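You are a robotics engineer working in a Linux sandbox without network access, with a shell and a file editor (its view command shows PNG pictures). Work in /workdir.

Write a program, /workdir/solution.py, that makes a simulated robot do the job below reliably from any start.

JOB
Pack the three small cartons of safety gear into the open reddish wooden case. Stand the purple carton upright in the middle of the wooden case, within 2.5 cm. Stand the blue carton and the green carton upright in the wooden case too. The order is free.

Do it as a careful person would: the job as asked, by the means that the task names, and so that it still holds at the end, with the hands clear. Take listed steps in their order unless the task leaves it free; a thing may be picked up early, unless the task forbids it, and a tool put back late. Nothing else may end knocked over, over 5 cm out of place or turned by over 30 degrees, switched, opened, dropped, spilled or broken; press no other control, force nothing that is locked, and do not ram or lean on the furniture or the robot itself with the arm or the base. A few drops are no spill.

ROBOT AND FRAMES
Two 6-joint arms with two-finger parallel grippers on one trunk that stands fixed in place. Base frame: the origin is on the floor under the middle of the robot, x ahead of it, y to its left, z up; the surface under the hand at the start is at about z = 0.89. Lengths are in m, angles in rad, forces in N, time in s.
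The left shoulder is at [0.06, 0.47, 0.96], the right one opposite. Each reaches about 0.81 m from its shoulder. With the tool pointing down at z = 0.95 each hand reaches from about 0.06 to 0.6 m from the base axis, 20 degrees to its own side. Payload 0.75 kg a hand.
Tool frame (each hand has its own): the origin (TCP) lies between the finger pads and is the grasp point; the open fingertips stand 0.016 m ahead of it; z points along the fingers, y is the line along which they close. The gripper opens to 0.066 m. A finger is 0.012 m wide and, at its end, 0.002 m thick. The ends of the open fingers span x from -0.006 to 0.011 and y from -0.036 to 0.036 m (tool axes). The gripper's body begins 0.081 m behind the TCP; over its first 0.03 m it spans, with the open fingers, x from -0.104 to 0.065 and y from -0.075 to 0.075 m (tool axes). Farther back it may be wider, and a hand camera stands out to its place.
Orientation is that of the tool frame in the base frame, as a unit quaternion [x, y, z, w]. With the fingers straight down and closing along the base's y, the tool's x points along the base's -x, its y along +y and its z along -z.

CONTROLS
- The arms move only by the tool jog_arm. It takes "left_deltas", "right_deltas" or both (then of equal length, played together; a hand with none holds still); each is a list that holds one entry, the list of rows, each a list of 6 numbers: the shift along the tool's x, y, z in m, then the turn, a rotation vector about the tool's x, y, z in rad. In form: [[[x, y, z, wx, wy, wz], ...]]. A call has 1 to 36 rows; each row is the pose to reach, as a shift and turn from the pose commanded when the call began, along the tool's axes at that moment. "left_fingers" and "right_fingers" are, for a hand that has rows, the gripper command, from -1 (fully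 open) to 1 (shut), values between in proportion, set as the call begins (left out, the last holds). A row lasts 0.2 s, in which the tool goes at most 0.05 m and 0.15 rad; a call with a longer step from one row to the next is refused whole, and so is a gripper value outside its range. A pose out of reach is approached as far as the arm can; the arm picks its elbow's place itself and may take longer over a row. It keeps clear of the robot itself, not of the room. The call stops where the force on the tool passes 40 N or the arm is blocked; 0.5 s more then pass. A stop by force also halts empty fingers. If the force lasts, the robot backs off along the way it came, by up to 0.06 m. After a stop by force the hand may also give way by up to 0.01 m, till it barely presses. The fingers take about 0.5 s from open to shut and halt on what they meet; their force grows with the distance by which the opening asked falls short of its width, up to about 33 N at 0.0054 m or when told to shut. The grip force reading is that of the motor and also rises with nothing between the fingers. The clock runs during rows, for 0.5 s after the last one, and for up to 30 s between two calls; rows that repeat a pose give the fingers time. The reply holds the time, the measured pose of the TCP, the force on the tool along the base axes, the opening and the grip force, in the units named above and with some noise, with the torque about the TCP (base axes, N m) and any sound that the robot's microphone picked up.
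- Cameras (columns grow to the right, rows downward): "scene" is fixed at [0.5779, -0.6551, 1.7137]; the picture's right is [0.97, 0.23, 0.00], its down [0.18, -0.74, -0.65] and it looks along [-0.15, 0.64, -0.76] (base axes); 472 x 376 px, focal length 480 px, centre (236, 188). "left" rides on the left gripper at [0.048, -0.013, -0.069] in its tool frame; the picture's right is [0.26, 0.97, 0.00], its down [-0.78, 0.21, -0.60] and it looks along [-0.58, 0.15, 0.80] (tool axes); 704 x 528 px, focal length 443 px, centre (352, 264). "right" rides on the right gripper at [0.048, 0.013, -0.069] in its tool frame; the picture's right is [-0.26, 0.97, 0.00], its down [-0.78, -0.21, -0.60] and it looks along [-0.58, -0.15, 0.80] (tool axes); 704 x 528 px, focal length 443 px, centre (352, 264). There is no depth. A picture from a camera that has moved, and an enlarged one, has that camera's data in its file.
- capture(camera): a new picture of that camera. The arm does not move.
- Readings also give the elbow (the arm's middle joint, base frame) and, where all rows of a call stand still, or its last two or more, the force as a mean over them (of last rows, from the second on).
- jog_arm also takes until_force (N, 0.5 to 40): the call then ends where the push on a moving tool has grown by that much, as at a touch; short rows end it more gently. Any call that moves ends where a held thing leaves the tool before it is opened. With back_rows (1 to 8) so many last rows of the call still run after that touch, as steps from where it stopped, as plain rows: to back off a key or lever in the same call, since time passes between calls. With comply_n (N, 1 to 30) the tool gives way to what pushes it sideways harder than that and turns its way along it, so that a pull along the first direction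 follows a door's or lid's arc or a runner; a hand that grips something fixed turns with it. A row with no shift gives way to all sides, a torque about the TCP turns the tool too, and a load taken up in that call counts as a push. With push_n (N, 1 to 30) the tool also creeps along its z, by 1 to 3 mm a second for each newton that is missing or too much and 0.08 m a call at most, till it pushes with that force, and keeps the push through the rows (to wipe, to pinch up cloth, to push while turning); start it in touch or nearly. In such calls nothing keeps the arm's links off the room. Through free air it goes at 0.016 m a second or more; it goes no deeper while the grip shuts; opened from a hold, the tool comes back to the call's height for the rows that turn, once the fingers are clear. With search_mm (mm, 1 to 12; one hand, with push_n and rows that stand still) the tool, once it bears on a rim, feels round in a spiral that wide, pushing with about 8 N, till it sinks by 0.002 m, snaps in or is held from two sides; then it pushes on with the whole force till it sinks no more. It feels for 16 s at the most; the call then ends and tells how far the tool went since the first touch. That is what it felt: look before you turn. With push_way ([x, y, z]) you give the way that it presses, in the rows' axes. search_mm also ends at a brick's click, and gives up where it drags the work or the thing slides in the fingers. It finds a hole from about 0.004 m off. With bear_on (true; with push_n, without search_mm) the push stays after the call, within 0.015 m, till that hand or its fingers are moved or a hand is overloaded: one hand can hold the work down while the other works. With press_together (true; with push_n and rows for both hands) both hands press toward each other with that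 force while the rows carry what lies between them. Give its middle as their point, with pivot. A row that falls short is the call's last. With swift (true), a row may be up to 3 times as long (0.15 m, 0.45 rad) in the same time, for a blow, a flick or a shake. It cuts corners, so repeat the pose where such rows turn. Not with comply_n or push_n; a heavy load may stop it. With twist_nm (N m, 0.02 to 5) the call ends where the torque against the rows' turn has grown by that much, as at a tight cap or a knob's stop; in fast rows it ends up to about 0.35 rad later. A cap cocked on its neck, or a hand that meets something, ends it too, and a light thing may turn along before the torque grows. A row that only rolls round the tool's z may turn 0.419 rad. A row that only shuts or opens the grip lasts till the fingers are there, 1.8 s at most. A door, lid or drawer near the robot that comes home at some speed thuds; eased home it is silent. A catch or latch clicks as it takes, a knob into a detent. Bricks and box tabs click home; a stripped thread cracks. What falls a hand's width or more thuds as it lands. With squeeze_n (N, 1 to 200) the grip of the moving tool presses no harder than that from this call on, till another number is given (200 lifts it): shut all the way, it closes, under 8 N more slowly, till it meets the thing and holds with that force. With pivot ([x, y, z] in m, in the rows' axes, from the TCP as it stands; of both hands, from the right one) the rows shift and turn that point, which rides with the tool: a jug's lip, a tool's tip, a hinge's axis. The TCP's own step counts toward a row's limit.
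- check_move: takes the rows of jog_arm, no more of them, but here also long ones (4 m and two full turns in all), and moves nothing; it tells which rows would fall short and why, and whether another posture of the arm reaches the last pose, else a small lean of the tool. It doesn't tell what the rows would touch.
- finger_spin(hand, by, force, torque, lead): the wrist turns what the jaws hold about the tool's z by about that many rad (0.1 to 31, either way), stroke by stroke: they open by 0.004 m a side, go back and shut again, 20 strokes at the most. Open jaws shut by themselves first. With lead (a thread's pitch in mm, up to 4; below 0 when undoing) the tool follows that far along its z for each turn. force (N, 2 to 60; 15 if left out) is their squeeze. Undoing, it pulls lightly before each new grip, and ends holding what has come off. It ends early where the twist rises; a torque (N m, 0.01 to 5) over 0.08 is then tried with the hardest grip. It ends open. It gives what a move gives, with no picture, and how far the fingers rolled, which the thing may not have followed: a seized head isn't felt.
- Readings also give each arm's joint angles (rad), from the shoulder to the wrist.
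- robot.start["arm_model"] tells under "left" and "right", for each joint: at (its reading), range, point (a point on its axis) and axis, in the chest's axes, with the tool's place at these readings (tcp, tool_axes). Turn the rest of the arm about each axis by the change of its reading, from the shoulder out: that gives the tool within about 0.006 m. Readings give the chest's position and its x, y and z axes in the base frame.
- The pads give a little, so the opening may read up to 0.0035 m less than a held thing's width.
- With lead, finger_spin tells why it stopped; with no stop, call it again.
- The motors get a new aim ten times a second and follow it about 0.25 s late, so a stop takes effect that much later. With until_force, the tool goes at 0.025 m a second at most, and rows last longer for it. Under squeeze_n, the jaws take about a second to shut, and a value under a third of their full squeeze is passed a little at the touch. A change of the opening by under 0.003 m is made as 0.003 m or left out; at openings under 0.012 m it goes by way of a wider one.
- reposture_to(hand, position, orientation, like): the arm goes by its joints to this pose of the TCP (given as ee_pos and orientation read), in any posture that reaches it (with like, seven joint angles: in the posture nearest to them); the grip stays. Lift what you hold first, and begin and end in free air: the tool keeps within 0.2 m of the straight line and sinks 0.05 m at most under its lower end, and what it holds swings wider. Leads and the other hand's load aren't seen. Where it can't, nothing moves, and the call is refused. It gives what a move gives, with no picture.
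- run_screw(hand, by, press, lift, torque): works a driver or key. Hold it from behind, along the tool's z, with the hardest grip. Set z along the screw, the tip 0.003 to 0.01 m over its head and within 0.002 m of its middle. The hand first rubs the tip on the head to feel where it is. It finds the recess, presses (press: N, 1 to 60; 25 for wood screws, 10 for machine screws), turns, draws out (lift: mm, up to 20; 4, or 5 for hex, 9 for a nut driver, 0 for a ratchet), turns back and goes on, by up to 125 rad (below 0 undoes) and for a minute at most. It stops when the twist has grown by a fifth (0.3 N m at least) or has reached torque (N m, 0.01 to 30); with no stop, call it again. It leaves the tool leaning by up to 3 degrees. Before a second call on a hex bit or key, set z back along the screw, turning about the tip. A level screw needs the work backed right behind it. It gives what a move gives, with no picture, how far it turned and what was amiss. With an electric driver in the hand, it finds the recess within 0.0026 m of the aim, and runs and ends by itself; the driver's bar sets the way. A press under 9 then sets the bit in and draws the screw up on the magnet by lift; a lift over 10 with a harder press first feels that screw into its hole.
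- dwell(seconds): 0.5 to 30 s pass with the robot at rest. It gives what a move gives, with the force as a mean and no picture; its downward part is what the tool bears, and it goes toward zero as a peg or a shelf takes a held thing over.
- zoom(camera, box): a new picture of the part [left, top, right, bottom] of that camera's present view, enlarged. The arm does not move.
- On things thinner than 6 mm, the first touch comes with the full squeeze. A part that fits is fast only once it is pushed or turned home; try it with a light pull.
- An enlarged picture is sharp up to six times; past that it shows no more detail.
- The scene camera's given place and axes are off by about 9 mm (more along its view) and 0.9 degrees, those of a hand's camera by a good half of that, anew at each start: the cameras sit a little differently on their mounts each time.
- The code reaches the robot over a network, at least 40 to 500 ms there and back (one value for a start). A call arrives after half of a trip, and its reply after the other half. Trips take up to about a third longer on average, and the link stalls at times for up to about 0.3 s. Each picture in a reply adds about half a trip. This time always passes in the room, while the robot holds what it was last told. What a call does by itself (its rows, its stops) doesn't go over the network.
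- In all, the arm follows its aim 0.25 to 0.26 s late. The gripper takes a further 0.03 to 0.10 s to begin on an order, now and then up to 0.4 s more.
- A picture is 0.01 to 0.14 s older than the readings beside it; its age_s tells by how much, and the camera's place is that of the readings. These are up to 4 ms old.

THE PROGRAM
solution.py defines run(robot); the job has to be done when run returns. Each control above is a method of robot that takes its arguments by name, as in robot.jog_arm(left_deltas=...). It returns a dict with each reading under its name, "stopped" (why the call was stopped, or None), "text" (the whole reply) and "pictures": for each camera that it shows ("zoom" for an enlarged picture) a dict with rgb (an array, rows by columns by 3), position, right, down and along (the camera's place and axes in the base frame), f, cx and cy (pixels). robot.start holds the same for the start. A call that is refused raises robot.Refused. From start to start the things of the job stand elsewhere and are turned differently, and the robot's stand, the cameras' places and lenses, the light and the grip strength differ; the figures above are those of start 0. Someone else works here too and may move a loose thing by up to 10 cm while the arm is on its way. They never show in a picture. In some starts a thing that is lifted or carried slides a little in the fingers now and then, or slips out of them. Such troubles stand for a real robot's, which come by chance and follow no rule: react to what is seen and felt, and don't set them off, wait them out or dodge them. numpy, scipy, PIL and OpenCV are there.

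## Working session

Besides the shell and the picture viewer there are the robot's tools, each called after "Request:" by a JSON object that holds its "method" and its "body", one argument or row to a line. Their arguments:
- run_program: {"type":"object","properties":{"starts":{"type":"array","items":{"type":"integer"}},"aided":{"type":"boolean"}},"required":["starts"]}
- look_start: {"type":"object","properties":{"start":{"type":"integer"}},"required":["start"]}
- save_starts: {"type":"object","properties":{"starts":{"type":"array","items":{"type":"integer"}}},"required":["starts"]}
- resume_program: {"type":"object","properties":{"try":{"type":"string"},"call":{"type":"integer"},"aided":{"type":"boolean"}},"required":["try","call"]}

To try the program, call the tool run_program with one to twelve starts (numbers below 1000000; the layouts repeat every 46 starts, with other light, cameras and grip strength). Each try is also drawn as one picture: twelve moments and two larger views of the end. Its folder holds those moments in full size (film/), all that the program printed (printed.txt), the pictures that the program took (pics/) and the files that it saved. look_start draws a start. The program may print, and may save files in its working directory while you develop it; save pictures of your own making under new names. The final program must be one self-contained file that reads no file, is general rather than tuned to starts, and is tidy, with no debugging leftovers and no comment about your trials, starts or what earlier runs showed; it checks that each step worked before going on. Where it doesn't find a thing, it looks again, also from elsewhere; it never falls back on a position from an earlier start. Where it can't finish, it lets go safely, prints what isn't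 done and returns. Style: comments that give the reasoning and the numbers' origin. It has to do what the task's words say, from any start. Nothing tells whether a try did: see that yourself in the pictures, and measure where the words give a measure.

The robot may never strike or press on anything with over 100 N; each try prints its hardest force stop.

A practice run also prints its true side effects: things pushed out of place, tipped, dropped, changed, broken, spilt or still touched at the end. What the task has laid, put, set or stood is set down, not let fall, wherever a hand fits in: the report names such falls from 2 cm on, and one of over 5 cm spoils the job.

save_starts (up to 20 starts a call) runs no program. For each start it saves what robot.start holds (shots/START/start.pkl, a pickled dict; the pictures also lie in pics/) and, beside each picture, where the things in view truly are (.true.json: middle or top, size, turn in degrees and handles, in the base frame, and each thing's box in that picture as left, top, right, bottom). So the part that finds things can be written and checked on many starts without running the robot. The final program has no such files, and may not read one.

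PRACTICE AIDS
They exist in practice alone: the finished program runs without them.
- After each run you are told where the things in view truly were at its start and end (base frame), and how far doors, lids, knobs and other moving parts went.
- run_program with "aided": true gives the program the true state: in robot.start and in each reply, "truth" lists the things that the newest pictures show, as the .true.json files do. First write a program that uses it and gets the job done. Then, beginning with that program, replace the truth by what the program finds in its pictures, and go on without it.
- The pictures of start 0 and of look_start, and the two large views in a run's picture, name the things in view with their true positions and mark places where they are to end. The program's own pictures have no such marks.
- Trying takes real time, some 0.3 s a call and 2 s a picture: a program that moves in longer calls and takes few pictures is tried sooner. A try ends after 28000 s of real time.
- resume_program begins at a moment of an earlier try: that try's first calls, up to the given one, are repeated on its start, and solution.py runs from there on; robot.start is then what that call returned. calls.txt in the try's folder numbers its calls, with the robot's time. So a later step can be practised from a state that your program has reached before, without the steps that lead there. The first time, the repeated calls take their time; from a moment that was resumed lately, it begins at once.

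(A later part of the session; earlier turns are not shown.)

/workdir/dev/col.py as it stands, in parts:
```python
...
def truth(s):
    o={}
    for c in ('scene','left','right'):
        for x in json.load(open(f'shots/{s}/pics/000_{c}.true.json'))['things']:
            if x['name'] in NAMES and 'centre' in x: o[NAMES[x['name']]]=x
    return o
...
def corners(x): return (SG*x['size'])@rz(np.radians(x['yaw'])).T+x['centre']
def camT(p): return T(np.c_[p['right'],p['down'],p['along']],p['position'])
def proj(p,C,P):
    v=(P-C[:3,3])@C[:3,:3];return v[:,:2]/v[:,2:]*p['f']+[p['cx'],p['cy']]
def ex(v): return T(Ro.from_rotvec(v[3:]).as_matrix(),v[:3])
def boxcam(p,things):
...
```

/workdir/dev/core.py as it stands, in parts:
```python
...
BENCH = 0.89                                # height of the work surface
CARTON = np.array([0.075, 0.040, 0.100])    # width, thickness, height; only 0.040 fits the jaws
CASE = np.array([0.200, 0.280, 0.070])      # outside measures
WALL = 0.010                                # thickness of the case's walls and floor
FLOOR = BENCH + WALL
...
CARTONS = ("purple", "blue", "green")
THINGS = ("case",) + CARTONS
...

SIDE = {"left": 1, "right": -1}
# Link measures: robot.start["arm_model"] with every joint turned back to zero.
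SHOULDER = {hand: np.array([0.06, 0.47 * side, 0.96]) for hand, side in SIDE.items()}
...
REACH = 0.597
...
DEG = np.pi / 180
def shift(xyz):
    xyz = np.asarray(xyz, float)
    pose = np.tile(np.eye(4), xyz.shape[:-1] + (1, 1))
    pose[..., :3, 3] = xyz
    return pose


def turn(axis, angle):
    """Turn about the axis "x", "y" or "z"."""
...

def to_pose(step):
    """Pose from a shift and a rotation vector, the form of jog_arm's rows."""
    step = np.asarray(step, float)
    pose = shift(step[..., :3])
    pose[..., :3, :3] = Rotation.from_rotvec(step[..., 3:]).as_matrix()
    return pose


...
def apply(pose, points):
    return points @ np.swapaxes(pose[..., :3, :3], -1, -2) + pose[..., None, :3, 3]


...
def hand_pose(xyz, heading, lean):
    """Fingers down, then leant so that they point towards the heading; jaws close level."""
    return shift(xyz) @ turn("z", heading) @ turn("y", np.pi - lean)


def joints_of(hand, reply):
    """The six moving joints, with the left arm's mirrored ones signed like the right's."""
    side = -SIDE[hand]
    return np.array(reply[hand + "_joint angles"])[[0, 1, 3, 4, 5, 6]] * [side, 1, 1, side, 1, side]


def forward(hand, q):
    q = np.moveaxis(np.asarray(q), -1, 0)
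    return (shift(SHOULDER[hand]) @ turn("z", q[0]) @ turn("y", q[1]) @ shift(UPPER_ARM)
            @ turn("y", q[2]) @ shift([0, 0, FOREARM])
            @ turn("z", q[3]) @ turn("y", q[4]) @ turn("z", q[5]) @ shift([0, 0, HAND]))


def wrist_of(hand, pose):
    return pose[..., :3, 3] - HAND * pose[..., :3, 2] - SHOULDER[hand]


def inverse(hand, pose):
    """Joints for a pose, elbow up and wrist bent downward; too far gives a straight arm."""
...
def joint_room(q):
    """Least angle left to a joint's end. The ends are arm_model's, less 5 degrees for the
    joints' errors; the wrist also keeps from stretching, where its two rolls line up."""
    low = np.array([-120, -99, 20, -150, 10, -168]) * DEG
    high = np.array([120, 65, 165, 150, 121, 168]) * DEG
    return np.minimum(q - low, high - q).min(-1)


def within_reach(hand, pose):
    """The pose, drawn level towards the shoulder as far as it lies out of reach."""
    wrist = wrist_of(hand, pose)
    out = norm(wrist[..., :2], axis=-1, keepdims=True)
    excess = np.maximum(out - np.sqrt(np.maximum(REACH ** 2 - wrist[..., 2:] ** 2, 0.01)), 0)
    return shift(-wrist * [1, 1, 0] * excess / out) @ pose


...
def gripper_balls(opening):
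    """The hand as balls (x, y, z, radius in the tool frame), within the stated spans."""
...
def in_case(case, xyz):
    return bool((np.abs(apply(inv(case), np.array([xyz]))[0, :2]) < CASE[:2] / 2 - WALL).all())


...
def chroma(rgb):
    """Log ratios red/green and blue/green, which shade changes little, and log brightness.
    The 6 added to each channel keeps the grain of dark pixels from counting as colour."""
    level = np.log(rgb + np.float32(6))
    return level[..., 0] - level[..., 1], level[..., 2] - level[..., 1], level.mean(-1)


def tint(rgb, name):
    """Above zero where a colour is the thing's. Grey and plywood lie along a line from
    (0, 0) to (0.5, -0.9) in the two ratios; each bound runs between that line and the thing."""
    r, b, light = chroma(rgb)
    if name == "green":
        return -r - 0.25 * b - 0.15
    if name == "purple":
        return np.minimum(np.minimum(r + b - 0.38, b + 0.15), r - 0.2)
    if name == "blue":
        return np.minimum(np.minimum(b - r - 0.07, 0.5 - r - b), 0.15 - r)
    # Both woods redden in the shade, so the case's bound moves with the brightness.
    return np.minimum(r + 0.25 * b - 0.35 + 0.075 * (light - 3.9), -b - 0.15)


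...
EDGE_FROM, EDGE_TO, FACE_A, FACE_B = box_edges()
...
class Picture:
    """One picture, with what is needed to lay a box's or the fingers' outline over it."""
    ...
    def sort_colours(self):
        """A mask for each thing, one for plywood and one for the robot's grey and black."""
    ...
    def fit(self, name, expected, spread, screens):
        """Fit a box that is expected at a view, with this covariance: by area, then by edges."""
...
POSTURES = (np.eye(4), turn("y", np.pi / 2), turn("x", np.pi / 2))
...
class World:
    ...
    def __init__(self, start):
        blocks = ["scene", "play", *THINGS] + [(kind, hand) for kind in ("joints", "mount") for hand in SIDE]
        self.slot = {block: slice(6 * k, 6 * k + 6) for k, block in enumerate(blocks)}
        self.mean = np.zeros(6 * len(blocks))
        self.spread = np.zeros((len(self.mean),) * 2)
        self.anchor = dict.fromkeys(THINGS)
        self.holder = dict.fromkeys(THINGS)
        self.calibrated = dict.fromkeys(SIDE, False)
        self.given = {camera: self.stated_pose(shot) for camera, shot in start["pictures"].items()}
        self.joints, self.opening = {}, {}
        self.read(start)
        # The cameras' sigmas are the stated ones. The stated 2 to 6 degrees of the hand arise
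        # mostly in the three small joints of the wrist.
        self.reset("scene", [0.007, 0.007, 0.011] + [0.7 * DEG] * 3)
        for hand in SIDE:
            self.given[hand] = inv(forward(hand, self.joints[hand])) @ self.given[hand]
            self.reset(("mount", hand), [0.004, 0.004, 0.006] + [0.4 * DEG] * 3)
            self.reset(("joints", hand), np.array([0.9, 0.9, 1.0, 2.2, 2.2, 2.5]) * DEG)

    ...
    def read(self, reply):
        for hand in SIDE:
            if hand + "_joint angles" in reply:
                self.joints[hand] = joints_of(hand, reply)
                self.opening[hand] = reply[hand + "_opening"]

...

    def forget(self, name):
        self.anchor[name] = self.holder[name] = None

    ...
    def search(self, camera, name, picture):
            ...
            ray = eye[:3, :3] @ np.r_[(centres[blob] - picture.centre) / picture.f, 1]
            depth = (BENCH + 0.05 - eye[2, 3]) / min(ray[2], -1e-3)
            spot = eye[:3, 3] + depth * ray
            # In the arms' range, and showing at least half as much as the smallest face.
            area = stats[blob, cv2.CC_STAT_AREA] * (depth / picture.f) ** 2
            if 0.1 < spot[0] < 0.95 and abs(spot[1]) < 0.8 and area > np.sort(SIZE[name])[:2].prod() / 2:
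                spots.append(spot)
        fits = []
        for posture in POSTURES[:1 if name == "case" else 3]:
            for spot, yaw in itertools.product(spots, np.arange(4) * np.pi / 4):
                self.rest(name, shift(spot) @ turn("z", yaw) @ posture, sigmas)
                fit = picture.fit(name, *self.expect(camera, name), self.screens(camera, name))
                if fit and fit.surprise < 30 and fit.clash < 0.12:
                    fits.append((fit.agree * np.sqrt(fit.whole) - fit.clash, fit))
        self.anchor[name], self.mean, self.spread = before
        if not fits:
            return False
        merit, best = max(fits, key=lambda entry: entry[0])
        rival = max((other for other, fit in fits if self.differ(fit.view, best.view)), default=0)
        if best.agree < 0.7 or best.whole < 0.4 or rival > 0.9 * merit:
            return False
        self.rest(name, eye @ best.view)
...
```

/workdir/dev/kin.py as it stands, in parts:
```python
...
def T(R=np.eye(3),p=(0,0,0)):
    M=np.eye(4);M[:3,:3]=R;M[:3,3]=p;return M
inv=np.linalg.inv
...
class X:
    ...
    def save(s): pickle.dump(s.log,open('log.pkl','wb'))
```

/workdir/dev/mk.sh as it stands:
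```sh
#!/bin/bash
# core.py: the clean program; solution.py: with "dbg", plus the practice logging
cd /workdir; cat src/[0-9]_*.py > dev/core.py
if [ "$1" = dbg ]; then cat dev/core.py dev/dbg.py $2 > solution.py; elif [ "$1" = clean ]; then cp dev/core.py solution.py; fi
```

View /workdir/dev/a.png

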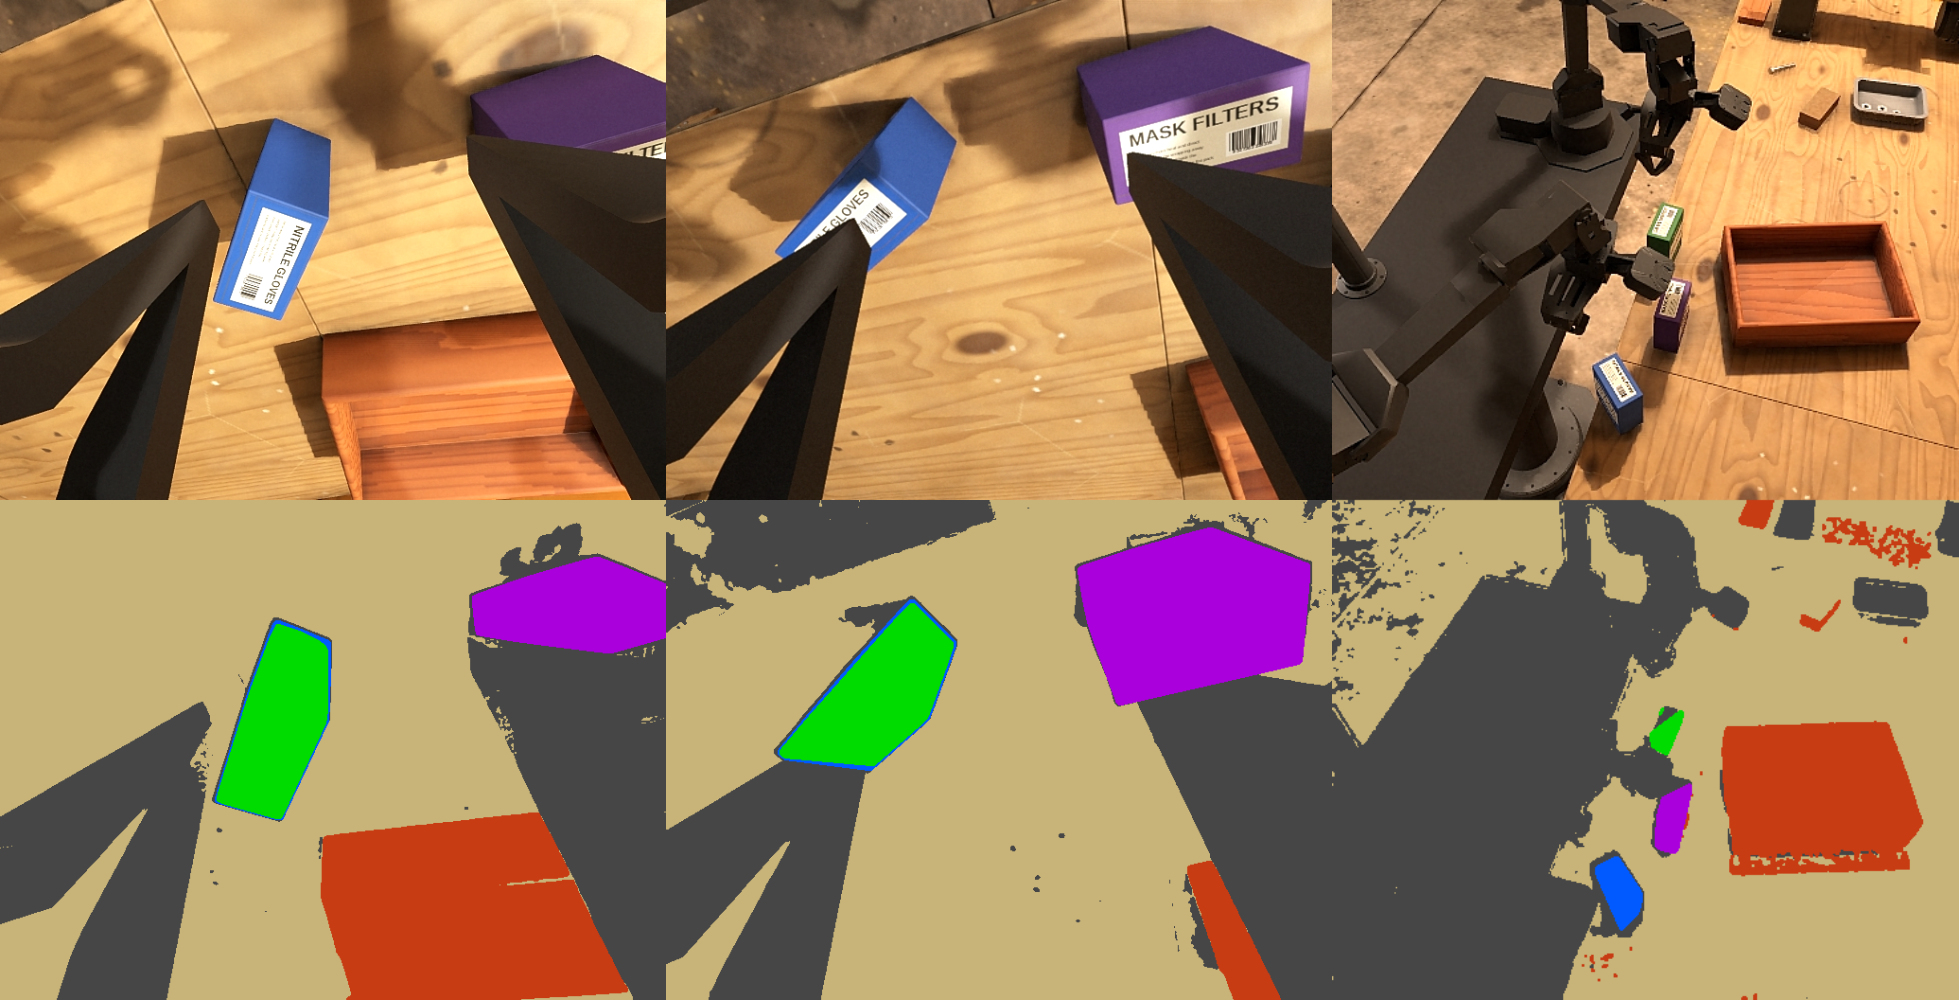

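```bash
cd /workdir; cat > dev/t7.py <<'E'
import sys,pickle;sys.path.insert(0,'dev')
from core import *
import col,json
rows=[]
for s in range(46):
    d=pickle.load(open(f'shots/{s}/start.pkl','rb'));tr=col.truth(s)
    for c in ('scene','left','right'):
        sh=d['pictures'][c];p=Picture(sh);p.sort_colours();r,b,l=chroma(p.soft)
        w=p.wood&(l>np.percentile(l[p.wood],50)) if p.wood.sum()>2000 else None
        if w is None: continue
        row=dict(s=s,c=c,wood=(np.median(r[w]),np.median(b[w]),np.median(l[w])))
        if c=='scene':
            th=json.load(open(f'shots/{s}/pics/000_scene.true.json'))['things']
            v,e=col.boxcam(sh,th);C=col.camT(sh)@col.ex(v)
        for n in THINGS:
            if n not in tr: continue
            if c=='scene':
                m=np.zeros(r.shape,np.uint8);cv2.fillConvexPoly(m,cv2.convexHull(col.proj(sh,C,col.corners(tr[n])).astype(np.int32)),1);m=cv2.erode(m,np.ones((5,5)))>0
            else:
                m=cv2.erode(p.masks[n].astype(np.uint8),np.ones((9,9)))>0
                if n=='green': m&=~p.masks['blue']
                if m.sum()<3000: continue
            row[n]=np.c_[r[m],b[m],l[m]][::max(1,m.sum()//600)]
        rows.append(row)
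pickle.dump(rows,open('dev/chroma.pkl','wb'))
from PIL import Image
W=np.array([x['wood'] for x in rows]);print(W.mean(0),W.std(0),W.min(0),W.max(0))
ims=[]
for k in (0,.7):
  for kind in ('scene','hand'):
    im=np.full((600,600,3),255,np.uint8)
    for g in np.arange(-1.5,1.6,.5):
        im[int(300-g*190)]=200;im[:,int(300+g*190)]=200
    for x in rows:
        if (x['c']=='scene')!=(kind=='scene'): continue
        for n,cl in dict(case=(200,60,20),purple=(170,0,220),blue=(0,90,255),green=(0,180,0)).items():
            if n in x:
                q=x[n][:,:2]-k*(np.array(x['wood'][:2])-W.mean(0)[:2])
                u=np.clip(np.c_[300+q[:,0]*190,300-q[:,1]*190].astype(int),0,599);im[u[:,1],u[:,0]]=cl
    ims.append(im)
Image.fromarray(np.vstack([np.hstack(ims[:2]),np.hstack(ims[2:])])).save('dev/a.png')
for n,sel in (('blue',lambda q:q[:,1]-q[:,0]>-.1),('green',lambda q:q[:,0]<-.1),('purple',lambda q:q[:,1]+q[:,0]>.2),('case',lambda q:q[:,0]>.4)):
    A=[];B=[]
    for x in rows:
        if n in x and sel(x[n]).sum()>30:
            q=x[n][sel(x[n])];A.append([1,*(np.array(x['wood'][:2])-W.mean(0)[:2]),np.median(q[:,2])-4]);B.append(np.median(q[:,:2],0))
    A,B=np.array(A),np.array(B);co=np.linalg.lstsq(A,B,rcond=None)[0];print(n,len(A),co.T.round(2),B.std(0).round(2),(B-A@co).std(0).round(2))
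E
python dev/t7.py
```

```text
[ 0.2564 -0.4722  4.9419] [0.0487 0.052  0.1376] [ 0.0037 -0.5944  4.621 ] [ 0.3719 -0.3604  5.4029]
blue 93 [[-0.18  0.23  0.65 -0.15]
 [ 0.35  0.34 -0.31  0.16]] [0.11 0.12] [0.09 0.1 ]
green 88 [[-0.37  0.48  0.44 -0.12]
 [-0.71  0.48  0.73  0.17]] [0.11 0.1 ] [0.09 0.08]
purple 99 [[ 0.48  0.3   0.18 -0.05]
 [ 0.41  0.03 -0.37  0.14]] [0.06 0.12] [0.06 0.11]
case 113 [[ 0.68  0.57  0.03 -0.15]
 [-0.63  0.28  0.92  0.07]] [0.06 0.07] [0.03 0.06]
```

View /workdir/dev/a.png

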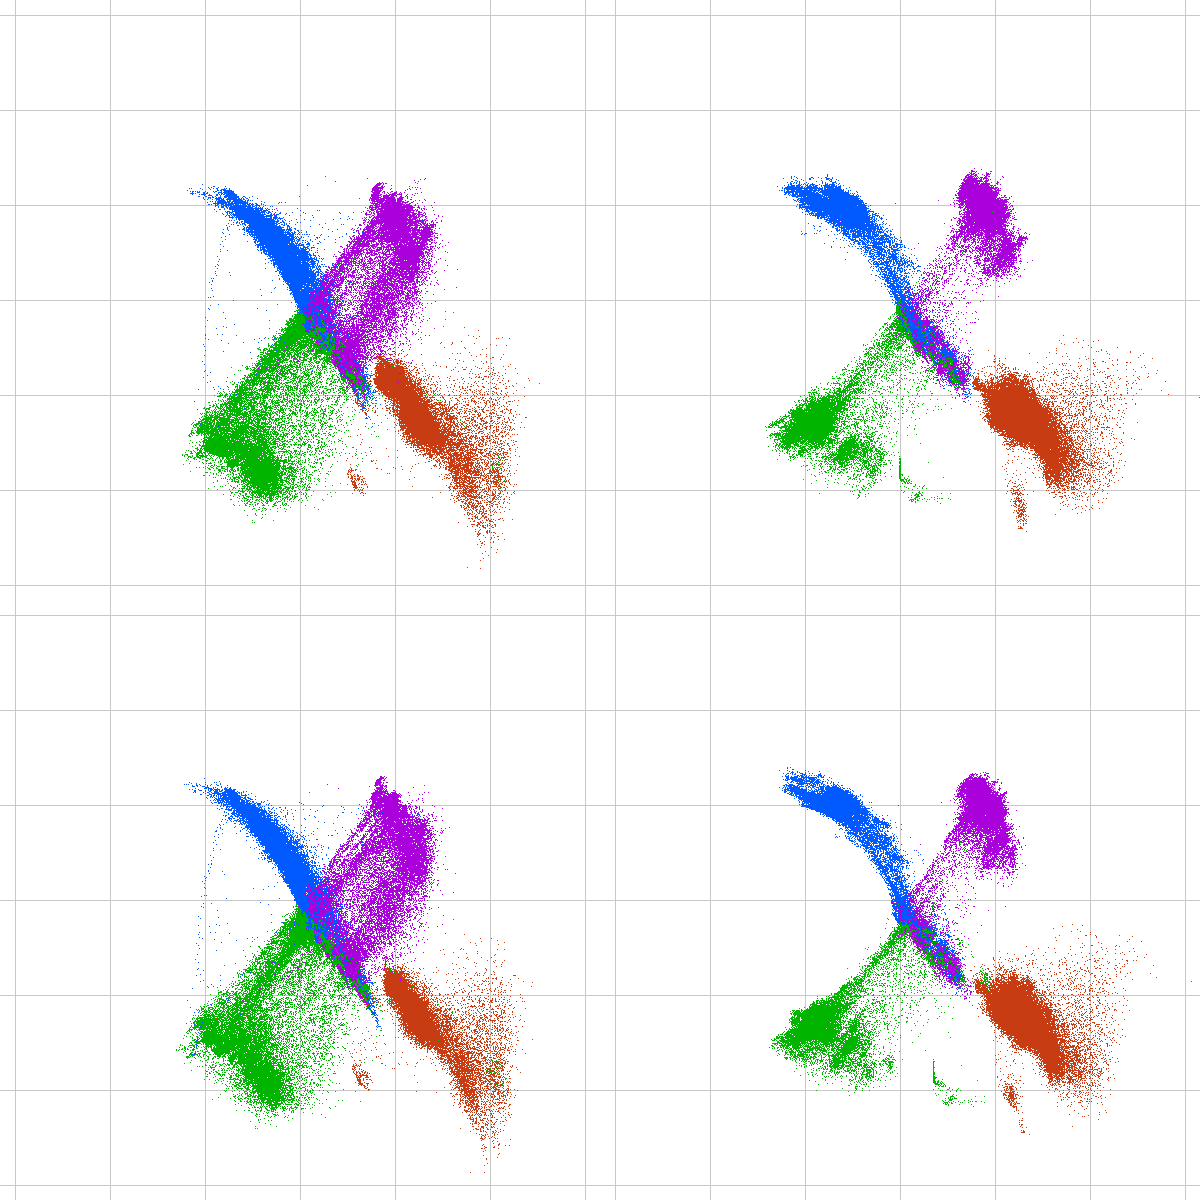

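```bash
cd /workdir; cat > dev/t8.py <<'E'
import sys,pickle;sys.path.insert(0,'dev')
from core import *
np.set_printoptions(precision=2,suppress=True,linewidth=170)
L=pickle.load(open('runs/005_start0/log.pkl','rb'))
for n,r,c in L:
    if n=='zoom': p=r['pictures']['zoom'];print(p['rgb'].shape,p['f'],p['cx'],p['cy'],p['position'],r['text'][:200])
for s in (0,3,22):
    L=pickle.load(open(f'runs/006_start{s}/log.pkl','rb'))
    for h in SIDE:
        rows=[];prev=None
        for n,r,c in L:
            if h+'_joint angles' not in r: continue
            q=joints_of(h,r);qc=inverse(h,c[h])
            if prev is not None and np.abs(qc-prev[1]).max()>1e-3:
                P=forward(h,q);rows.append(np.r_[q-prev[0],q-qc,np.hypot(*(P[:2,3]-SHOULDER[h][:2]))*DEG]/DEG)
            prev=q,qc
        rows=np.array(rows)
        for d in (1,-1):
            print(s,h,d,' | '.join('%.2f±%.2f'%(rows[rows[:,j]*d>.3,6+j].mean(),rows[rows[:,j]*d>.3,6+j].std()) for j in range(6)))
        if h=='left' and s==3: print(rows[:,[1,7,2,8,12]])
E
python dev/t8.py; grep -n "" runs/006_start0/printed.txt | sed -n 1,8p | cut -c1-250
```

```text
(376, 472, 3) 1025.6 326.8 160.2 [ 0.58 -0.66  1.71] 2.14 times; it has an f, cx and cy of its own
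(376, 472, 3) 1019.8 301.9 155.1 [ 0.58 -0.66  1.71] 2.12 times; it has an f, cx and cy of its own
(376, 472, 3) 1061.7 274.7 263.2 [ 0.58 -0.66  1.71] 2.21 times; it has an f, cx and cy of its own
(376, 472, 3) 1025.6 175.1 153.8 [ 0.58 -0.66  1.71] 2.14 times; it has an f, cx and cy of its own
(376, 472, 3) 1093.9 18.4 141.3 [ 0.58 -0.66  1.71] 2.28 times; it has an f, cx and cy of its own
(376, 472, 3) 1025.6 175.1 153.8 [ 0.58 -0.66  1.71] 2.14 times; it has an f, cx and cy of its own
(376, 472, 3) 1019.8 261.5 148.7 [ 0.58 -0.66  1.71] 2.12 times; it has an f, cx and cy of its own
(376, 472, 3) 970.4 381.5 153.6 [ 0.58 -0.66  1.71] 2.02 times; it has an f, cx and cy of its own
(376, 472, 3) 935.2 408.4 175.3 [ 0.58 -0.66  1.71] 1.95 times; it has an f, cx and cy of its own
0 left 1 0.41±0.27 | -0.95±0.51 | -0.01±0.37 | -0.81±0.38 | -0.35±0.22 | 0.34±0.22
0 left -1 0.61±0.18 | 0.95±0.30 | 0.89±0.60 | -0.40±0.32 | 0.50±0.17 | 0.69±0.50
0 right 1 nan±nan | nan±nan | -0.23±0.00 | 0.40±0.00 | -0.17±0.00 | nan±nan
0 right -1 -0.47±0.00 | 0.83±0.00 | nan±nan | nan±nan | nan±nan | -0.24±0.00
3 left 1 -0.01±0.33 | -0.67±0.67 | -0.09±0.22 | -0.39±0.30 | -0.24±0.16 | -0.08±0.35
3 left -1 0.32±0.25 | 0.87±0.21 | 0.59±0.16 | -0.11±0.30 | 0.26±0.21 | 0.37±0.28
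[[-26.24   1.    25.9   -0.12   0.24]
 [  9.4   -1.    -8.31   0.75   0.33]
 [  2.29  -1.    -3.38   0.81   0.34]
 [ -0.4    0.89   2.46  -0.16   0.34]
 [  2.23  -0.82   0.69   0.4    0.37]
 [ -1.95   0.97  10.6   -0.     0.34]
 [-12.89   0.69   5.9   -0.23   0.29]
 [  0.4   -1.2    3.21  -0.46   0.27]
 [ -0.57   0.52  -2.46   0.51   0.29]
 [ 38.16  -0.52 -39.13   0.66   0.44]
 [  0.4    1.25  -0.29  -0.18   0.47]
 [-30.88   0.87  42.69  -0.16   0.4 ]
 [  0.4   -1.02   3.72   0.13   0.4 ]
 [ -0.11   1.16  -2.92   0.64   0.4 ]
 [ 30.54  -0.61 -47.21   0.27   0.47]
 [-33.12   0.75  44.81  -0.07   0.35]
 [  6.7   -0.89  -8.77   0.62   0.37]
 [ -2.41   1.28  -3.61   0.44   0.38]
 [  2.41  -0.89   2.81  -0.19   0.37]]
3 right 1 nan±nan | nan±nan | -0.06±0.00 | 0.80±0.00 | -0.29±0.00 | nan±nan
3 right -1 -0.75±0.00 | 1.00±0.00 | nan±nan | nan±nan | nan±nan | -0.64±0.00
22 left 1 0.10±0.35 | -0.82±0.12 | -0.39±0.13 | -0.41±0.33 | -0.08±0.23 | -0.08±0.24
22 left -1 0.40±0.29 | 1.19±0.40 | 0.64±0.28 | -0.19±0.26 | 0.38±0.18 | 0.54±0.29
22 right 1 nan±nan | nan±nan | 0.06±0.00 | 0.57±0.00 | nan±nan | nan±nan
22 right -1 -0.75±0.00 | 0.71±0.00 | nan±nan | nan±nan | 0.11±0.00 | -0.64±0.00
1:[array([ 0.468, -0.217,  0.94 ]), array([ 0.359, -0.194,  0.94 ]), array([ 0.445, -0.003,  0.94 ]), array([ 0.673, -0.096,  0.925])]
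2:left t 4.3 stop None read-cmd [ 2.3  1.  -1.9 -0.8  1.3  0.1] F [11.1, -1.7, 9.0] open 0.066 0.1 dq [ 1.   1.  -0.5 -0.9  0.5  0.6] []
3:right t 6.9 stop None read-cmd [ 3.9  0.2 -2.1  0.3  0.3 -0.1] F [11.7, 1.8, 6.9] open 0.066 0.1 dq [-0.5  0.8 -0.2  0.4 -0.2 -0.2] []
4:left t 10.5 stop None read-cmd [-0.7  6.7  6.6 -0.4 -0.4  0.1] F [0.7, 1.1, 5.5] open 0.066 0.1 dq [ 0.6 -1.3  0.2 -0.   0.6  0.3] []
5:left t 11.8 stop None read-cmd [-1.6  2.6  9.4 -1.1 -1.2 -0.2] F [-0.9, -1.3, 4.2] open 0.066 0.1 dq [ 0.1 -1.3  0.1 -0.1 -0.2  0.6] []
6:left t 12.9 stop None read-cmd [ 0.6  1.3 -9.5  1.   1.4  0.1] F [3.5, -0.6, -5.8] open 0.066 0.1 dq [ 0.5  0.6  0.7 -0.4  0.5  0.2] []
7:left t 14.7 stop None read-cmd [-3.4  4.2  1.6 -0.5  0.   0.1] F [-11.3, 12.9, -10.4] open 0.066 0.0 dq [ 0.1 -1.4  1.8 -0.4 -0.7  0.3] []
8:left t 17.4 stop None read-cmd [ 3.5 -1.8 -3.6 -0.6  0.8 -0.3] F [13.1, -5.7, 4.6] open 0.066 0.1 dq [ 0.5  1.  -0.2 -1.  -0.1  0.6] []/workdir/dev/t8.py:19: RuntimeWarning: Mean of empty slice.
  print(s,h,d,' | '.join('%.2f±%.2f'%(rows[rows[:,j]*d>.3,6+j].mean(),rows[rows[:,j]*d>.3,6+j].std()) for j in range(6)))
numpy/_core/_methods.py:144: RuntimeWarning: invalid value encountered in scalar divide
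  ret = ret.dtype.type(ret / rcount)
numpy/_core/_methods.py:222: RuntimeWarning: Degrees of freedom <= 0 for slice
  ret = _var(a, axis=axis, dtype=dtype, out=out, ddof=ddof,
numpy/_core/_methods.py:180: RuntimeWarning: invalid value encountered in divide
  arrmean = um.true_divide(arrmean, div, out=arrmean,
numpy/_core/_methods.py:214: RuntimeWarning: invalid value encountered in scalar divide
  ret = ret.dtype.type(ret / rcount)
```

```bash
cd /workdir; python - <<'E'
import re
p='src/2_vision.py';s=open(p).read()
s=s.replace("        return -r - 0.25 * b - 0.15\n","        return np.minimum(-r - 0.25 * b - 0.15, -b - 0.05)\n")
open(p,'w').write(s)
p='src/3_world.py';s=open(p).read()
s=s.replace('''        self.calibrated = dict.fromkeys(SIDE, False)
''','''        self.fallen = set()                 # cartons that may well be lying
        self.calibrated = dict.fromkeys(SIDE, False)
''')
s=s.replace('''        for posture in POSTURES[:1 if name == "case" else 3]:
            for spot, yaw in''','''        for posture in POSTURES[:1 if name == "case" else 3]:
            # From above, upright and on the narrow side look much alike: history decides.
            odds = 1 if posture is POSTURES[0] or name in self.fallen else 0.75
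            for spot, yaw in''')
s=s.replace("fits.append((fit.agree * np.sqrt(fit.whole) - fit.clash, fit))","fits.append((odds * fit.agree * np.sqrt(fit.whole) - fit.clash, fit))")
s=s.replace('''    def forget(self, name):''','''    def face(self, name, like):
        """A carton looks the same after half a turn: name its axes to match this pose."""
        self.anchor[name] = max(self.anchor[name] @ HALF_TURNS,
                                key=lambda pose: np.trace(pose[:3, :3].T @ like[:3, :3]))

    def forget(self, name):''')
open(p,'w').write(s)
p='src/1_geometry.py';s=open(p).read()
s=s.replace('''def to_pose(step):''','''HALF_TURNS = turn("z", [0, np.pi])


def to_pose(step):''')
open(p,'w').write(s)
E
cat > src/4_plan.py <<'E'

# ------------------------------------------------------------------------------ planning
# Costs are in one rough unit of risk: 1 is a gap of 15 mm, about three times the error
# that is left of a hand's place; beyond HOPELESS a move is not made.

HOPELESS = 60
DETOUR = 7              # setting a carton down on the way, to take it anew
MIDDLE = 0.025          # the job's tolerance for the purple carton

Grip = namedtuple("Grip", "hand pose cost")     # pose: the hand in the upright carton's frame
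Move = namedtuple("Move", "name grip source target")

# Straight down, deep and central is the safest grip. Leaning the hand adds up to 0.19 of
# reach, but lowers the camera towards the rim, which a shallower grip makes up for.
GRIPS = [Grip(hand, hand_pose([-back, 0, CARTON[2] / 2 - depth], 0, lean * DEG),
              (lean / 40) ** 2 + ((0.03 - depth) / 0.014) ** 2 + back / 0.02)
         for hand in SIDE for lean in (0, 15, 30, 40, 50, 60)
         for depth in (0.03, 0.02, 0.01) for back in (0, 0.015)]

# The carton's outline in plan, as balls at a height that meets both walls and cartons.
FOOTPRINT = np.array([(x, 0, -0.02, 0.02) for x in (-0.0175, 0, 0.0175)]
                     + [(x, y, -0.02, 0) for x in (-0.0375, 0.0375) for y in (-0.02, 0.02)])


def parked(hand):
    """Near its own shoulder, out of the other arm's way, with the camera on the work."""
    return hand_pose([0.28, 0.38 * SIDE[hand], 1.15], -55 * DEG * SIDE[hand], 35 * DEG)


def gaps(points, name, pose):
    """Distance from points to a carton or to the case's walls; below zero inside them."""
    local = np.abs(apply(inv(pose), points))
    if name == "case":
        ring = (local[..., :2] - (CASE[:2] - WALL) / 2).max(-1)
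        out = np.stack([np.abs(ring) - WALL / 2, local[..., 2] - CASE[2] / 2], -1)
    else:
        out = local - CARTON / 2
    return norm(np.maximum(out, 0), axis=-1) + np.minimum(out.max(-1), 0)


def risk(gap):
    return np.exp(np.minimum((0.015 - gap) / 0.005, 20))


def strain(hand, tool):
    """Cost of a pose for the arm. The last 0.04 down to it must be upright, since the
    fingers are then beside the carton, so that much higher must be in reach too."""
    raised = shift([0, 0, 0.04]) @ tool
    room = np.minimum(joint_room(inverse(hand, tool)), joint_room(inverse(hand, raised)))
    apart = norm(tool[..., :3, 3] - parked(OTHER[hand])[:3, 3], axis=-1)
    return (np.exp((norm(wrist_of(hand, raised), axis=-1) - REACH + 0.002) / 0.003)
            + 6 * np.exp(-room / (4 * DEG)) + np.exp((0.24 - apart) / 0.015))


class Stances:
    """The cost of each grip on a carton at each spot. Taking it there and leaving it there
    are the same movement, so one table serves for both."""

    def __init__(self, spots, grips, extra=0):
        self.spots = spots
        hand = gripper_balls(0.056)
        self.radii = np.r_[hand[:, 3], FOOTPRINT[:, 3], FOOTPRINT[:, 3]]
        self.plain = np.full((len(spots), len(grips)), np.inf)
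        balls = []
        for k, grip in enumerate(grips):
            tool = spots @ grip.pose
            cost = strain(grip.hand, tool) + extra
            fine = cost < HOPELESS
            body, foot = apply(tool[fine], hand[:, :3]), apply(spots[fine], FOOTPRINT[:, :3])
            self.plain[fine, k] = cost[fine] + risk((body[..., 2] - hand[:, 3]).min(-1) - BENCH)
            # At the end of its reach the arm can only rise on a slant, and the carton with it.
            high = shift([0, 0, CARTON[2]]) @ tool[fine]
            slant = (within_reach(grip.hand, high) - high)[:, None, :3, 3]
            balls.append(np.concatenate([body, foot, foot + slant], 1))
        self.balls = np.concatenate(balls)
        self.risks = {}

    def costs(self, obstacles):
        table = self.plain.T.copy()
        fine = np.isfinite(table)
        for name, pose in obstacles.items():
            key = name == "case", pose.tobytes()
            if key not in self.risks:
                self.risks[key] = risk((gaps(self.balls, name, pose) - self.radii).min(-1))
            table[fine] += self.risks[key]
        return table.T


def spots_at(places, frame, height, count):
    """Upright cartons at these places of a frame, each at so many headings."""
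    yaws = turn("z", np.arange(count) * 2 * np.pi / count)
    spots = (frame @ shift(np.c_[places, np.zeros(len(places))])[:, None] @ yaws).reshape(-1, 4, 4)
    spots[:, 2, 3] = height + CARTON[2] / 2
    return spots


def goal_stances(name, case, grips):
    if name == "purple":
        # Where the middle is hard to reach, half of the tolerance may be spent.
        ring = np.arange(8) * np.pi / 4
        places = np.r_[[[0, 0]], np.c_[np.cos(ring), np.sin(ring)] * MIDDLE / 2]
        return Stances(spots_at(places, case, FLOOR, 24), grips, np.repeat([0] + [5] * 8, 24))
    places = [(x, y) for x in (-0.055, -0.035, 0, 0.035, 0.055)
              for y in (-0.09, -0.075, -0.04, 0, 0.04, 0.075, 0.09) if np.hypot(x, y) > 0.05]
    return Stances(spots_at(places, case, FLOOR, 24), grips)


def bench_stances(poses, grips):
    """Spots for a stop on the way. Between the things there is sure to be free bench."""
    cartons = np.array([pose[:2, 3] for name, pose in poses.items() if name != "case"])
    corners = apply(poses["case"], EDGE_FROM * CASE)[:, :2]
    hull = cv2.convexHull(np.r_[cartons, corners].astype(np.float32))
    grid = itertools.product(np.arange(0.2, 0.8, 0.035), np.arange(-0.6, 0.6, 0.035))
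    places = [place for place in [*cartons, *grid]
              if cv2.pointPolygonTest(hull, tuple(map(float, place)), True) > -0.001
              and not in_case(poses["case"], [*place, BENCH])]
    return Stances(spots_at(places, np.eye(4), BENCH, 12), grips)


class Planner:
    """Searches the orders and a few spots for each carton, since one that stands in the
    case may bar the hand's way to the next, and one on the bench the way to its neighbour."""

    def __init__(self, poses, todo):
        self.poses, self.todo = poses, todo
        self.sources = {name: Stances(poses[name] @ HALF_TURNS, GRIPS) for name in todo}
        sides = goal_stances("blue", poses["case"], GRIPS)
        self.goals = {"purple": goal_stances("purple", poses["case"], GRIPS), "blue": sides, "green": sides}
        self.bench = None

    def options(self, name, poses):
        """Up to four (cost, first move, final spot), the spots well apart."""
        others = {other: pose for other, pose in poses.items() if other != name}
        price = np.array([grip.cost for grip in GRIPS])
        take, leave = self.sources[name].costs(others), self.goals[name].costs(others) + price
        total = leave + take.min(0)
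        stop = None
        if total.min() > DETOUR + 3:
            self.bench = self.bench or bench_stances(self.poses, GRIPS)
            unmoved = {other: pose for other, pose in others.items() if pose is self.poses[other]}
            bench = self.bench.costs(unmoved)
            first = bench + take.min(0) + price + DETOUR
            # The second grip may come from either end: six of the twelve headings further on.
            again = np.minimum(bench, np.roll(bench.reshape(-1, 12, len(GRIPS)), 6, 1).reshape(bench.shape))
            both = first.min(1)[:, None] + again
            if (both + leave.min(0)).min() < total.min():
                stop = (both + leave.min(0)).min(1).argmin()
                total = leave + both[stop]
        spots, found = self.goals[name].spots, []
        while len(found) < 4 and total.min() < np.inf:
            spot, k = np.unravel_index(total.argmin(), total.shape)
            cost, target = total[spot, k], spots[spot]
            if stop is not None:
                k, target = first[stop].argmin(), self.bench.spots[stop]
            move = Move(name, GRIPS[k], self.sources[name].spots[take[:, k].argmin()], target)
            found.append((cost, move, spots[spot]))
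            total[norm(spots[:, :2, 3] - spots[spot, :2, 3], axis=1) < 0.05] = np.inf
        return found

    def search(self, poses, todo, limit=np.inf):
        """(cost, first move) of the cheapest way to pack these cartons for under the limit.
        A carton that cannot be packed counts as hopeless, and the others still go in."""
        best = min(HOPELESS * len(todo), limit), None
        choices = [option for name in todo for option in self.options(name, poses)]
        for cost, move, final in sorted(choices, key=lambda option: option[0]):
            if cost < min(best[0], HOPELESS):
                rest = [name for name in todo if name != move.name]
                cost += self.search({**poses, move.name: final}, rest, best[0] - cost)[0]
                if cost < best[0] - 1e-6:
                    best = cost, move
        return best

    def first_move(self):
        return self.search(self.poses, self.todo)[1]
E
sed -i 's/^SIDE = {"left": 1, "right": -1}$/SIDE = {"left": 1, "right": -1}\nOTHER = {"left": "right", "right": "left"}/' src/1_geometry.py
bash dev/mk.sh
cat > dev/t9.py <<'E'
import sys,pickle,time;sys.path.insert(0,'dev')
from core import *
from col import truth
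np.set_printoptions(precision=3,suppress=True,linewidth=170)
def P(x): return shift(x['centre'])@turn('z',x['yaw']*DEG)
def desc(m,poses):
    g=m.grip;lean=np.degrees(np.arcsin(g.pose[0,2]));others={k:v for k,v in poses.items() if k!=m.name}
    c=[Stances(p[None],[g]).costs(others)[0,0] for p in (m.source,m.target)]
    loc=(inv(poses['case'])@m.target)[:2,3]
    return f"{m.name[0]}{g.hand[0].upper()} l{lean:.0f} d{(0.05-g.pose[2,3])*1000:.0f} b{-g.pose[0,3]*1000:.0f} ({loc[0]*1000:.0f},{loc[1]*1000:.0f}) {c[0]:.1f}/{c[1]:.1f}{'' if in_case(poses['case'],m.target[:3,3]) else ' STAGE'}"
if __name__=='__main__':
  for s in map(int,sys.argv[1:]):
    tr=truth(s)
    if len(tr)<4: print(s,'no case');continue
    poses={n:P(x) for n,x in tr.items()};todo=list(CARTONS);o=[];t0=time.time();c0=None
    while todo and len(o)<7:
        pl=Planner(poses,todo);c,m=pl.search(poses,todo);c0=c0 or c
        if m is None: o.append('STUCK');break
        o.append(desc(m,poses));poses={**poses,m.name:m.target}
        if in_case(poses['case'],m.target[:3,3]): todo.remove(m.name)
    print(s,'%.1f'%c0,' | '.join(o),'%.1fs'%(time.time()-t0),flush=True)
E
(python dev/t9.py $(seq 0 22) > /tmp/a.txt &  python dev/t9.py $(seq 23 45) > /tmp/b.txt; wait); cat /tmp/a.txt /tmp/b.txt
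```

```text
0 15.0 pR l50 d30 b-0 (0,0) 0.0/0.7 | gR l40 d30 b-0 (35,75) 0.0/6.8 | bR l50 d10 b-0 (-55,75) 0.0/1.4 1.3s
1 9.6 pL l40 d30 b15 (0,0) 0.6/0.2 | bL l50 d30 b-0 (35,75) 0.7/1.8 | gL l30 d30 b15 (35,-75) 0.0/1.7 1.7s
2 25.9 pR l50 d10 b15 (0,0) 14.4/0.4 | bR l40 d30 b15 (35,75) 0.2/1.6 | gL l40 d20 b-0 (35,-75) 0.8/1.0 2.0s
3 6.3 pL l30 d30 b-0 (-0,0) 0.8/0.0 | bL l40 d30 b-0 (35,-75) 0.0/1.7 | gL l30 d30 b-0 (-35,75) 0.0/1.7 2.7s
4 22.9 pR l40 d20 b15 (0,0) 0.2/0.7 | gL l0 d30 b-0 (-318,-211) 0.0/0.0 STAGE | gR l40 d20 b15 (-35,-75) 0.0/1.8 | bR l30 d10 b15 (55,-75) 0.0/5.3 3.0s
5 6.7 pR l30 d30 b-0 (0,0) 0.0/0.0 | bR l40 d30 b-0 (-35,75) 0.0/1.6 | gR l50 d30 b-0 (35,-75) 0.4/1.6 2.3s
6 18.4 pR l60 d30 b-0 (0,-0) 0.0/1.7 | gR l60 d20 b15 (35,-75) 0.0/2.1 | bR l50 d10 b15 (-55,-75) 0.0/4.5 1.5s
7 14.1 pR l50 d30 b-0 (0,0) 0.0/0.4 | gL l40 d30 b-0 (35,75) 0.0/2.3 | bR l40 d10 b15 (-55,75) 0.1/4.8 3.1s
8 no case
9 no case
10 10.5 pL l50 d20 b-0 (0,0) 0.0/1.0 | gL l40 d30 b15 (-35,75) 0.5/1.4 | bL l50 d30 b15 (-35,-75) 0.0/1.5 1.7s
11 8.8 bL l40 d30 b-0 (0,75) 0.5/0.3 | pL l30 d10 b15 (0,0) 0.5/0.8 | gL l30 d30 b15 (35,-75) 0.0/1.1 2.1s
12 4.6 pR l15 d30 b-0 (0,0) 0.0/0.0 | gR l40 d30 b15 (-35,75) 0.1/1.4 | bR l0 d30 b-0 (-35,-75) 0.0/1.2 5.0s
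13 5.7 bR l40 d30 b-0 (0,75) 0.0/0.3 | pL l30 d30 b-0 (0,0) 0.4/1.0 | gR l30 d30 b-0 (35,-75) 0.2/1.7 3.5s
14 16.9 pL l40 d30 b-0 (0,0) 0.0/0.1 | bR l30 d30 b-0 (-274,-195) 0.0/0.0 STAGE | bL l50 d20 b15 (-35,-75) 0.0/2.1 | gL l30 d30 b15 (-35,75) 0.0/2.1 2.5s
15 8.2 gL l0 d30 b-0 (0,75) 0.1/0.3 | pL l15 d30 b-0 (0,-0) 0.0/1.2 | bL l60 d20 b15 (35,-90) 0.4/2.5 3.2s
16 20.3 pR l40 d30 b-0 (0,0) 0.0/0.1 | bR l30 d30 b-0 (35,75) 0.0/3.3 | gL l30 d30 b-0 (331,92) 0.0/0.1 STAGE | gR l50 d10 b15 (-55,75) 0.0/4.5 2.3s
17 5.0 pR l30 d30 b-0 (0,0) 0.0/0.0 | gR l40 d30 b-0 (-35,-75) 0.0/0.9 | bR l30 d30 b15 (-35,75) 0.0/1.1 2.1s
18 28.6 pL l30 d30 b-0 (-0,0) 0.0/0.1 | gL l30 d30 b15 (-35,-75) 0.0/1.7 | STUCK 2.1s
19 no case
20 14.8 pL l50 d30 b-0 (0,0) 0.2/0.5 | bL l40 d30 b-0 (35,75) 0.0/3.5 | gL l40 d10 b15 (-55,75) 0.0/4.3 1.3s
21 no case
22 10.0 pL l60 d30 b-0 (0,0) 0.1/0.6 | bR l30 d30 b-0 (-35,-75) 0.0/2.2 | gL l40 d20 b-0 (-35,90) 0.0/2.7 2.4s
23 15.4 pL l30 d30 b-0 (-0,-0) 0.0/0.1 | gL l30 d30 b-0 (35,75) 0.0/2.1 | bR l0 d30 b-0 (-271,-129) 0.0/0.0 STAGE | bL l50 d20 b15 (-35,-75) 0.0/2.2 3.2s
24 24.3 pL l30 d10 b15 (0,0) 0.7/1.5 | gL l30 d30 b-0 (-35,-75) 0.0/3.3 | bR l40 d30 b-0 (186,-31) 0.0/0.0 STAGE | bL l40 d10 b15 (55,-75) 0.0/4.3 2.6s
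25 19.6 pR l30 d30 b-0 (0,0) 0.2/0.0 | gL l40 d30 b-0 (320,143) 0.0/0.1 STAGE | gR l60 d10 b-0 (55,75) 0.1/1.2 | bR l30 d30 b15 (-35,75) 0.0/1.7 3.5s
26 9.0 pL l40 d30 b-0 (0,0) 0.0/0.7 | gL l30 d30 b15 (-35,75) 0.0/1.7 | bR l50 d20 b-0 (-35,-75) 0.0/2.2 2.0s
27 18.8 pL l50 d20 b-0 (-0,0) 0.3/0.9 | gL l40 d30 b15 (35,75) 0.4/1.6 | bR l50 d30 b-0 (-91,252) 0.0/0.2 STAGE | bL l60 d30 b15 (35,-75) 13.3/2.1 2.1s
28 18.5 pR l50 d30 b-0 (0,0) 0.2/0.2 | gL l30 d30 b-0 (-229,84) 0.0/0.0 STAGE | gR l60 d20 b15 (-35,75) 0.0/2.0 | bR l30 d30 b15 (-35,-75) 0.0/2.4 2.3s
29 9.5 gL l50 d30 b-0 (-35,75) 0.0/1.0 | pR l50 d20 b-0 (0,0) 0.0/1.4 | bR l50 d30 b-0 (35,-75) 0.0/1.8 2.0s
30 18.9 gL l50 d10 b15 (-0,-75) 8.0/0.2 | pL l50 d20 b15 (-0,0) 0.0/1.5 | bR l40 d30 b-0 (-35,75) 0.1/1.1 2.0s
31 10.3 pL l40 d30 b-0 (0,-0) 0.0/0.5 | bL l50 d30 b15 (35,75) 0.2/3.2 | gL l30 d30 b15 (35,-75) 0.0/1.7 2.4s
32 9.1 bR l40 d30 b-0 (-35,-75) 0.2/0.8 | pL l50 d20 b-0 (0,0) 0.1/1.3 | gL l50 d30 b-0 (35,75) 0.0/2.2 2.4s
33 13.0 pL l50 d30 b-0 (0,0) 0.0/0.2 | bL l50 d30 b-0 (-35,75) 0.0/2.2 | gL l40 d10 b15 (55,75) 0.0/3.7 1.9s
34 5.2 gL l0 d30 b-0 (-0,-75) 0.5/0.3 | pL l15 d30 b-0 (-0,0) 0.0/0.6 | bR l40 d30 b15 (35,75) 0.6/1.3 3.5s
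35 19.8 pR l60 d10 b15 (-0,0) 0.0/2.6 | bR l50 d10 b-0 (-35,-90) 1.5/1.0 | gL l60 d20 b15 (-35,75) 0.0/2.5 1.6s
36 19.4 pL l60 d20 b15 (0,0) 0.0/1.2 | gL l60 d20 b15 (-35,-75) 0.0/2.0 | bL l60 d10 b15 (55,-75) 0.0/4.1 1.4s
37 no case
38 7.0 bR l60 d20 b-0 (-35,75) 0.0/1.0 | pL l30 d30 b-0 (0,-0) 0.0/0.5 | gL l30 d30 b-0 (-35,-75) 0.7/1.0 2.5s
39 9.0 pR l40 d30 b-0 (0,0) 0.2/1.1 | bR l30 d30 b15 (35,75) 0.0/1.7 | gL l50 d20 b-0 (35,-75) 0.2/1.5 1.6s
40 20.8 pR l50 d30 b-0 (-0,0) 0.0/0.9 | gL l0 d30 b-0 (257,346) 0.0/0.0 STAGE | gR l50 d30 b-0 (35,75) 0.0/2.2 | bR l40 d10 b15 (-55,75) 0.0/3.7 2.4s
41 24.4 pL l60 d10 b15 (0,0) 7.8/2.2 | bR l40 d30 b15 (0,75) 0.1/1.2 | gL l60 d20 b15 (35,-90) 0.0/2.8 1.3s
42 19.2 pR l40 d30 b-0 (0,0) 0.7/0.1 | gL l30 d30 b-0 (-151,-246) 0.0/0.0 STAGE | gR l40 d30 b-0 (-35,-75) 0.0/2.1 | bR l30 d10 b-0 (55,-75) 0.0/4.1 2.2s
43 no case
44 10.5 pR l30 d30 b-0 (0,0) 0.0/0.0 | gR l30 d30 b15 (35,-75) 0.0/1.7 | bR l15 d10 b15 (-55,-75) 0.0/4.0 1.9s
45 13.1 pL l40 d10 b-0 (0,0) 1.3/0.0 | gL l50 d20 b15 (35,-75) 0.6/2.1 | bR l40 d30 b-0 (-35,75) 0.0/2.3 2.9s
```

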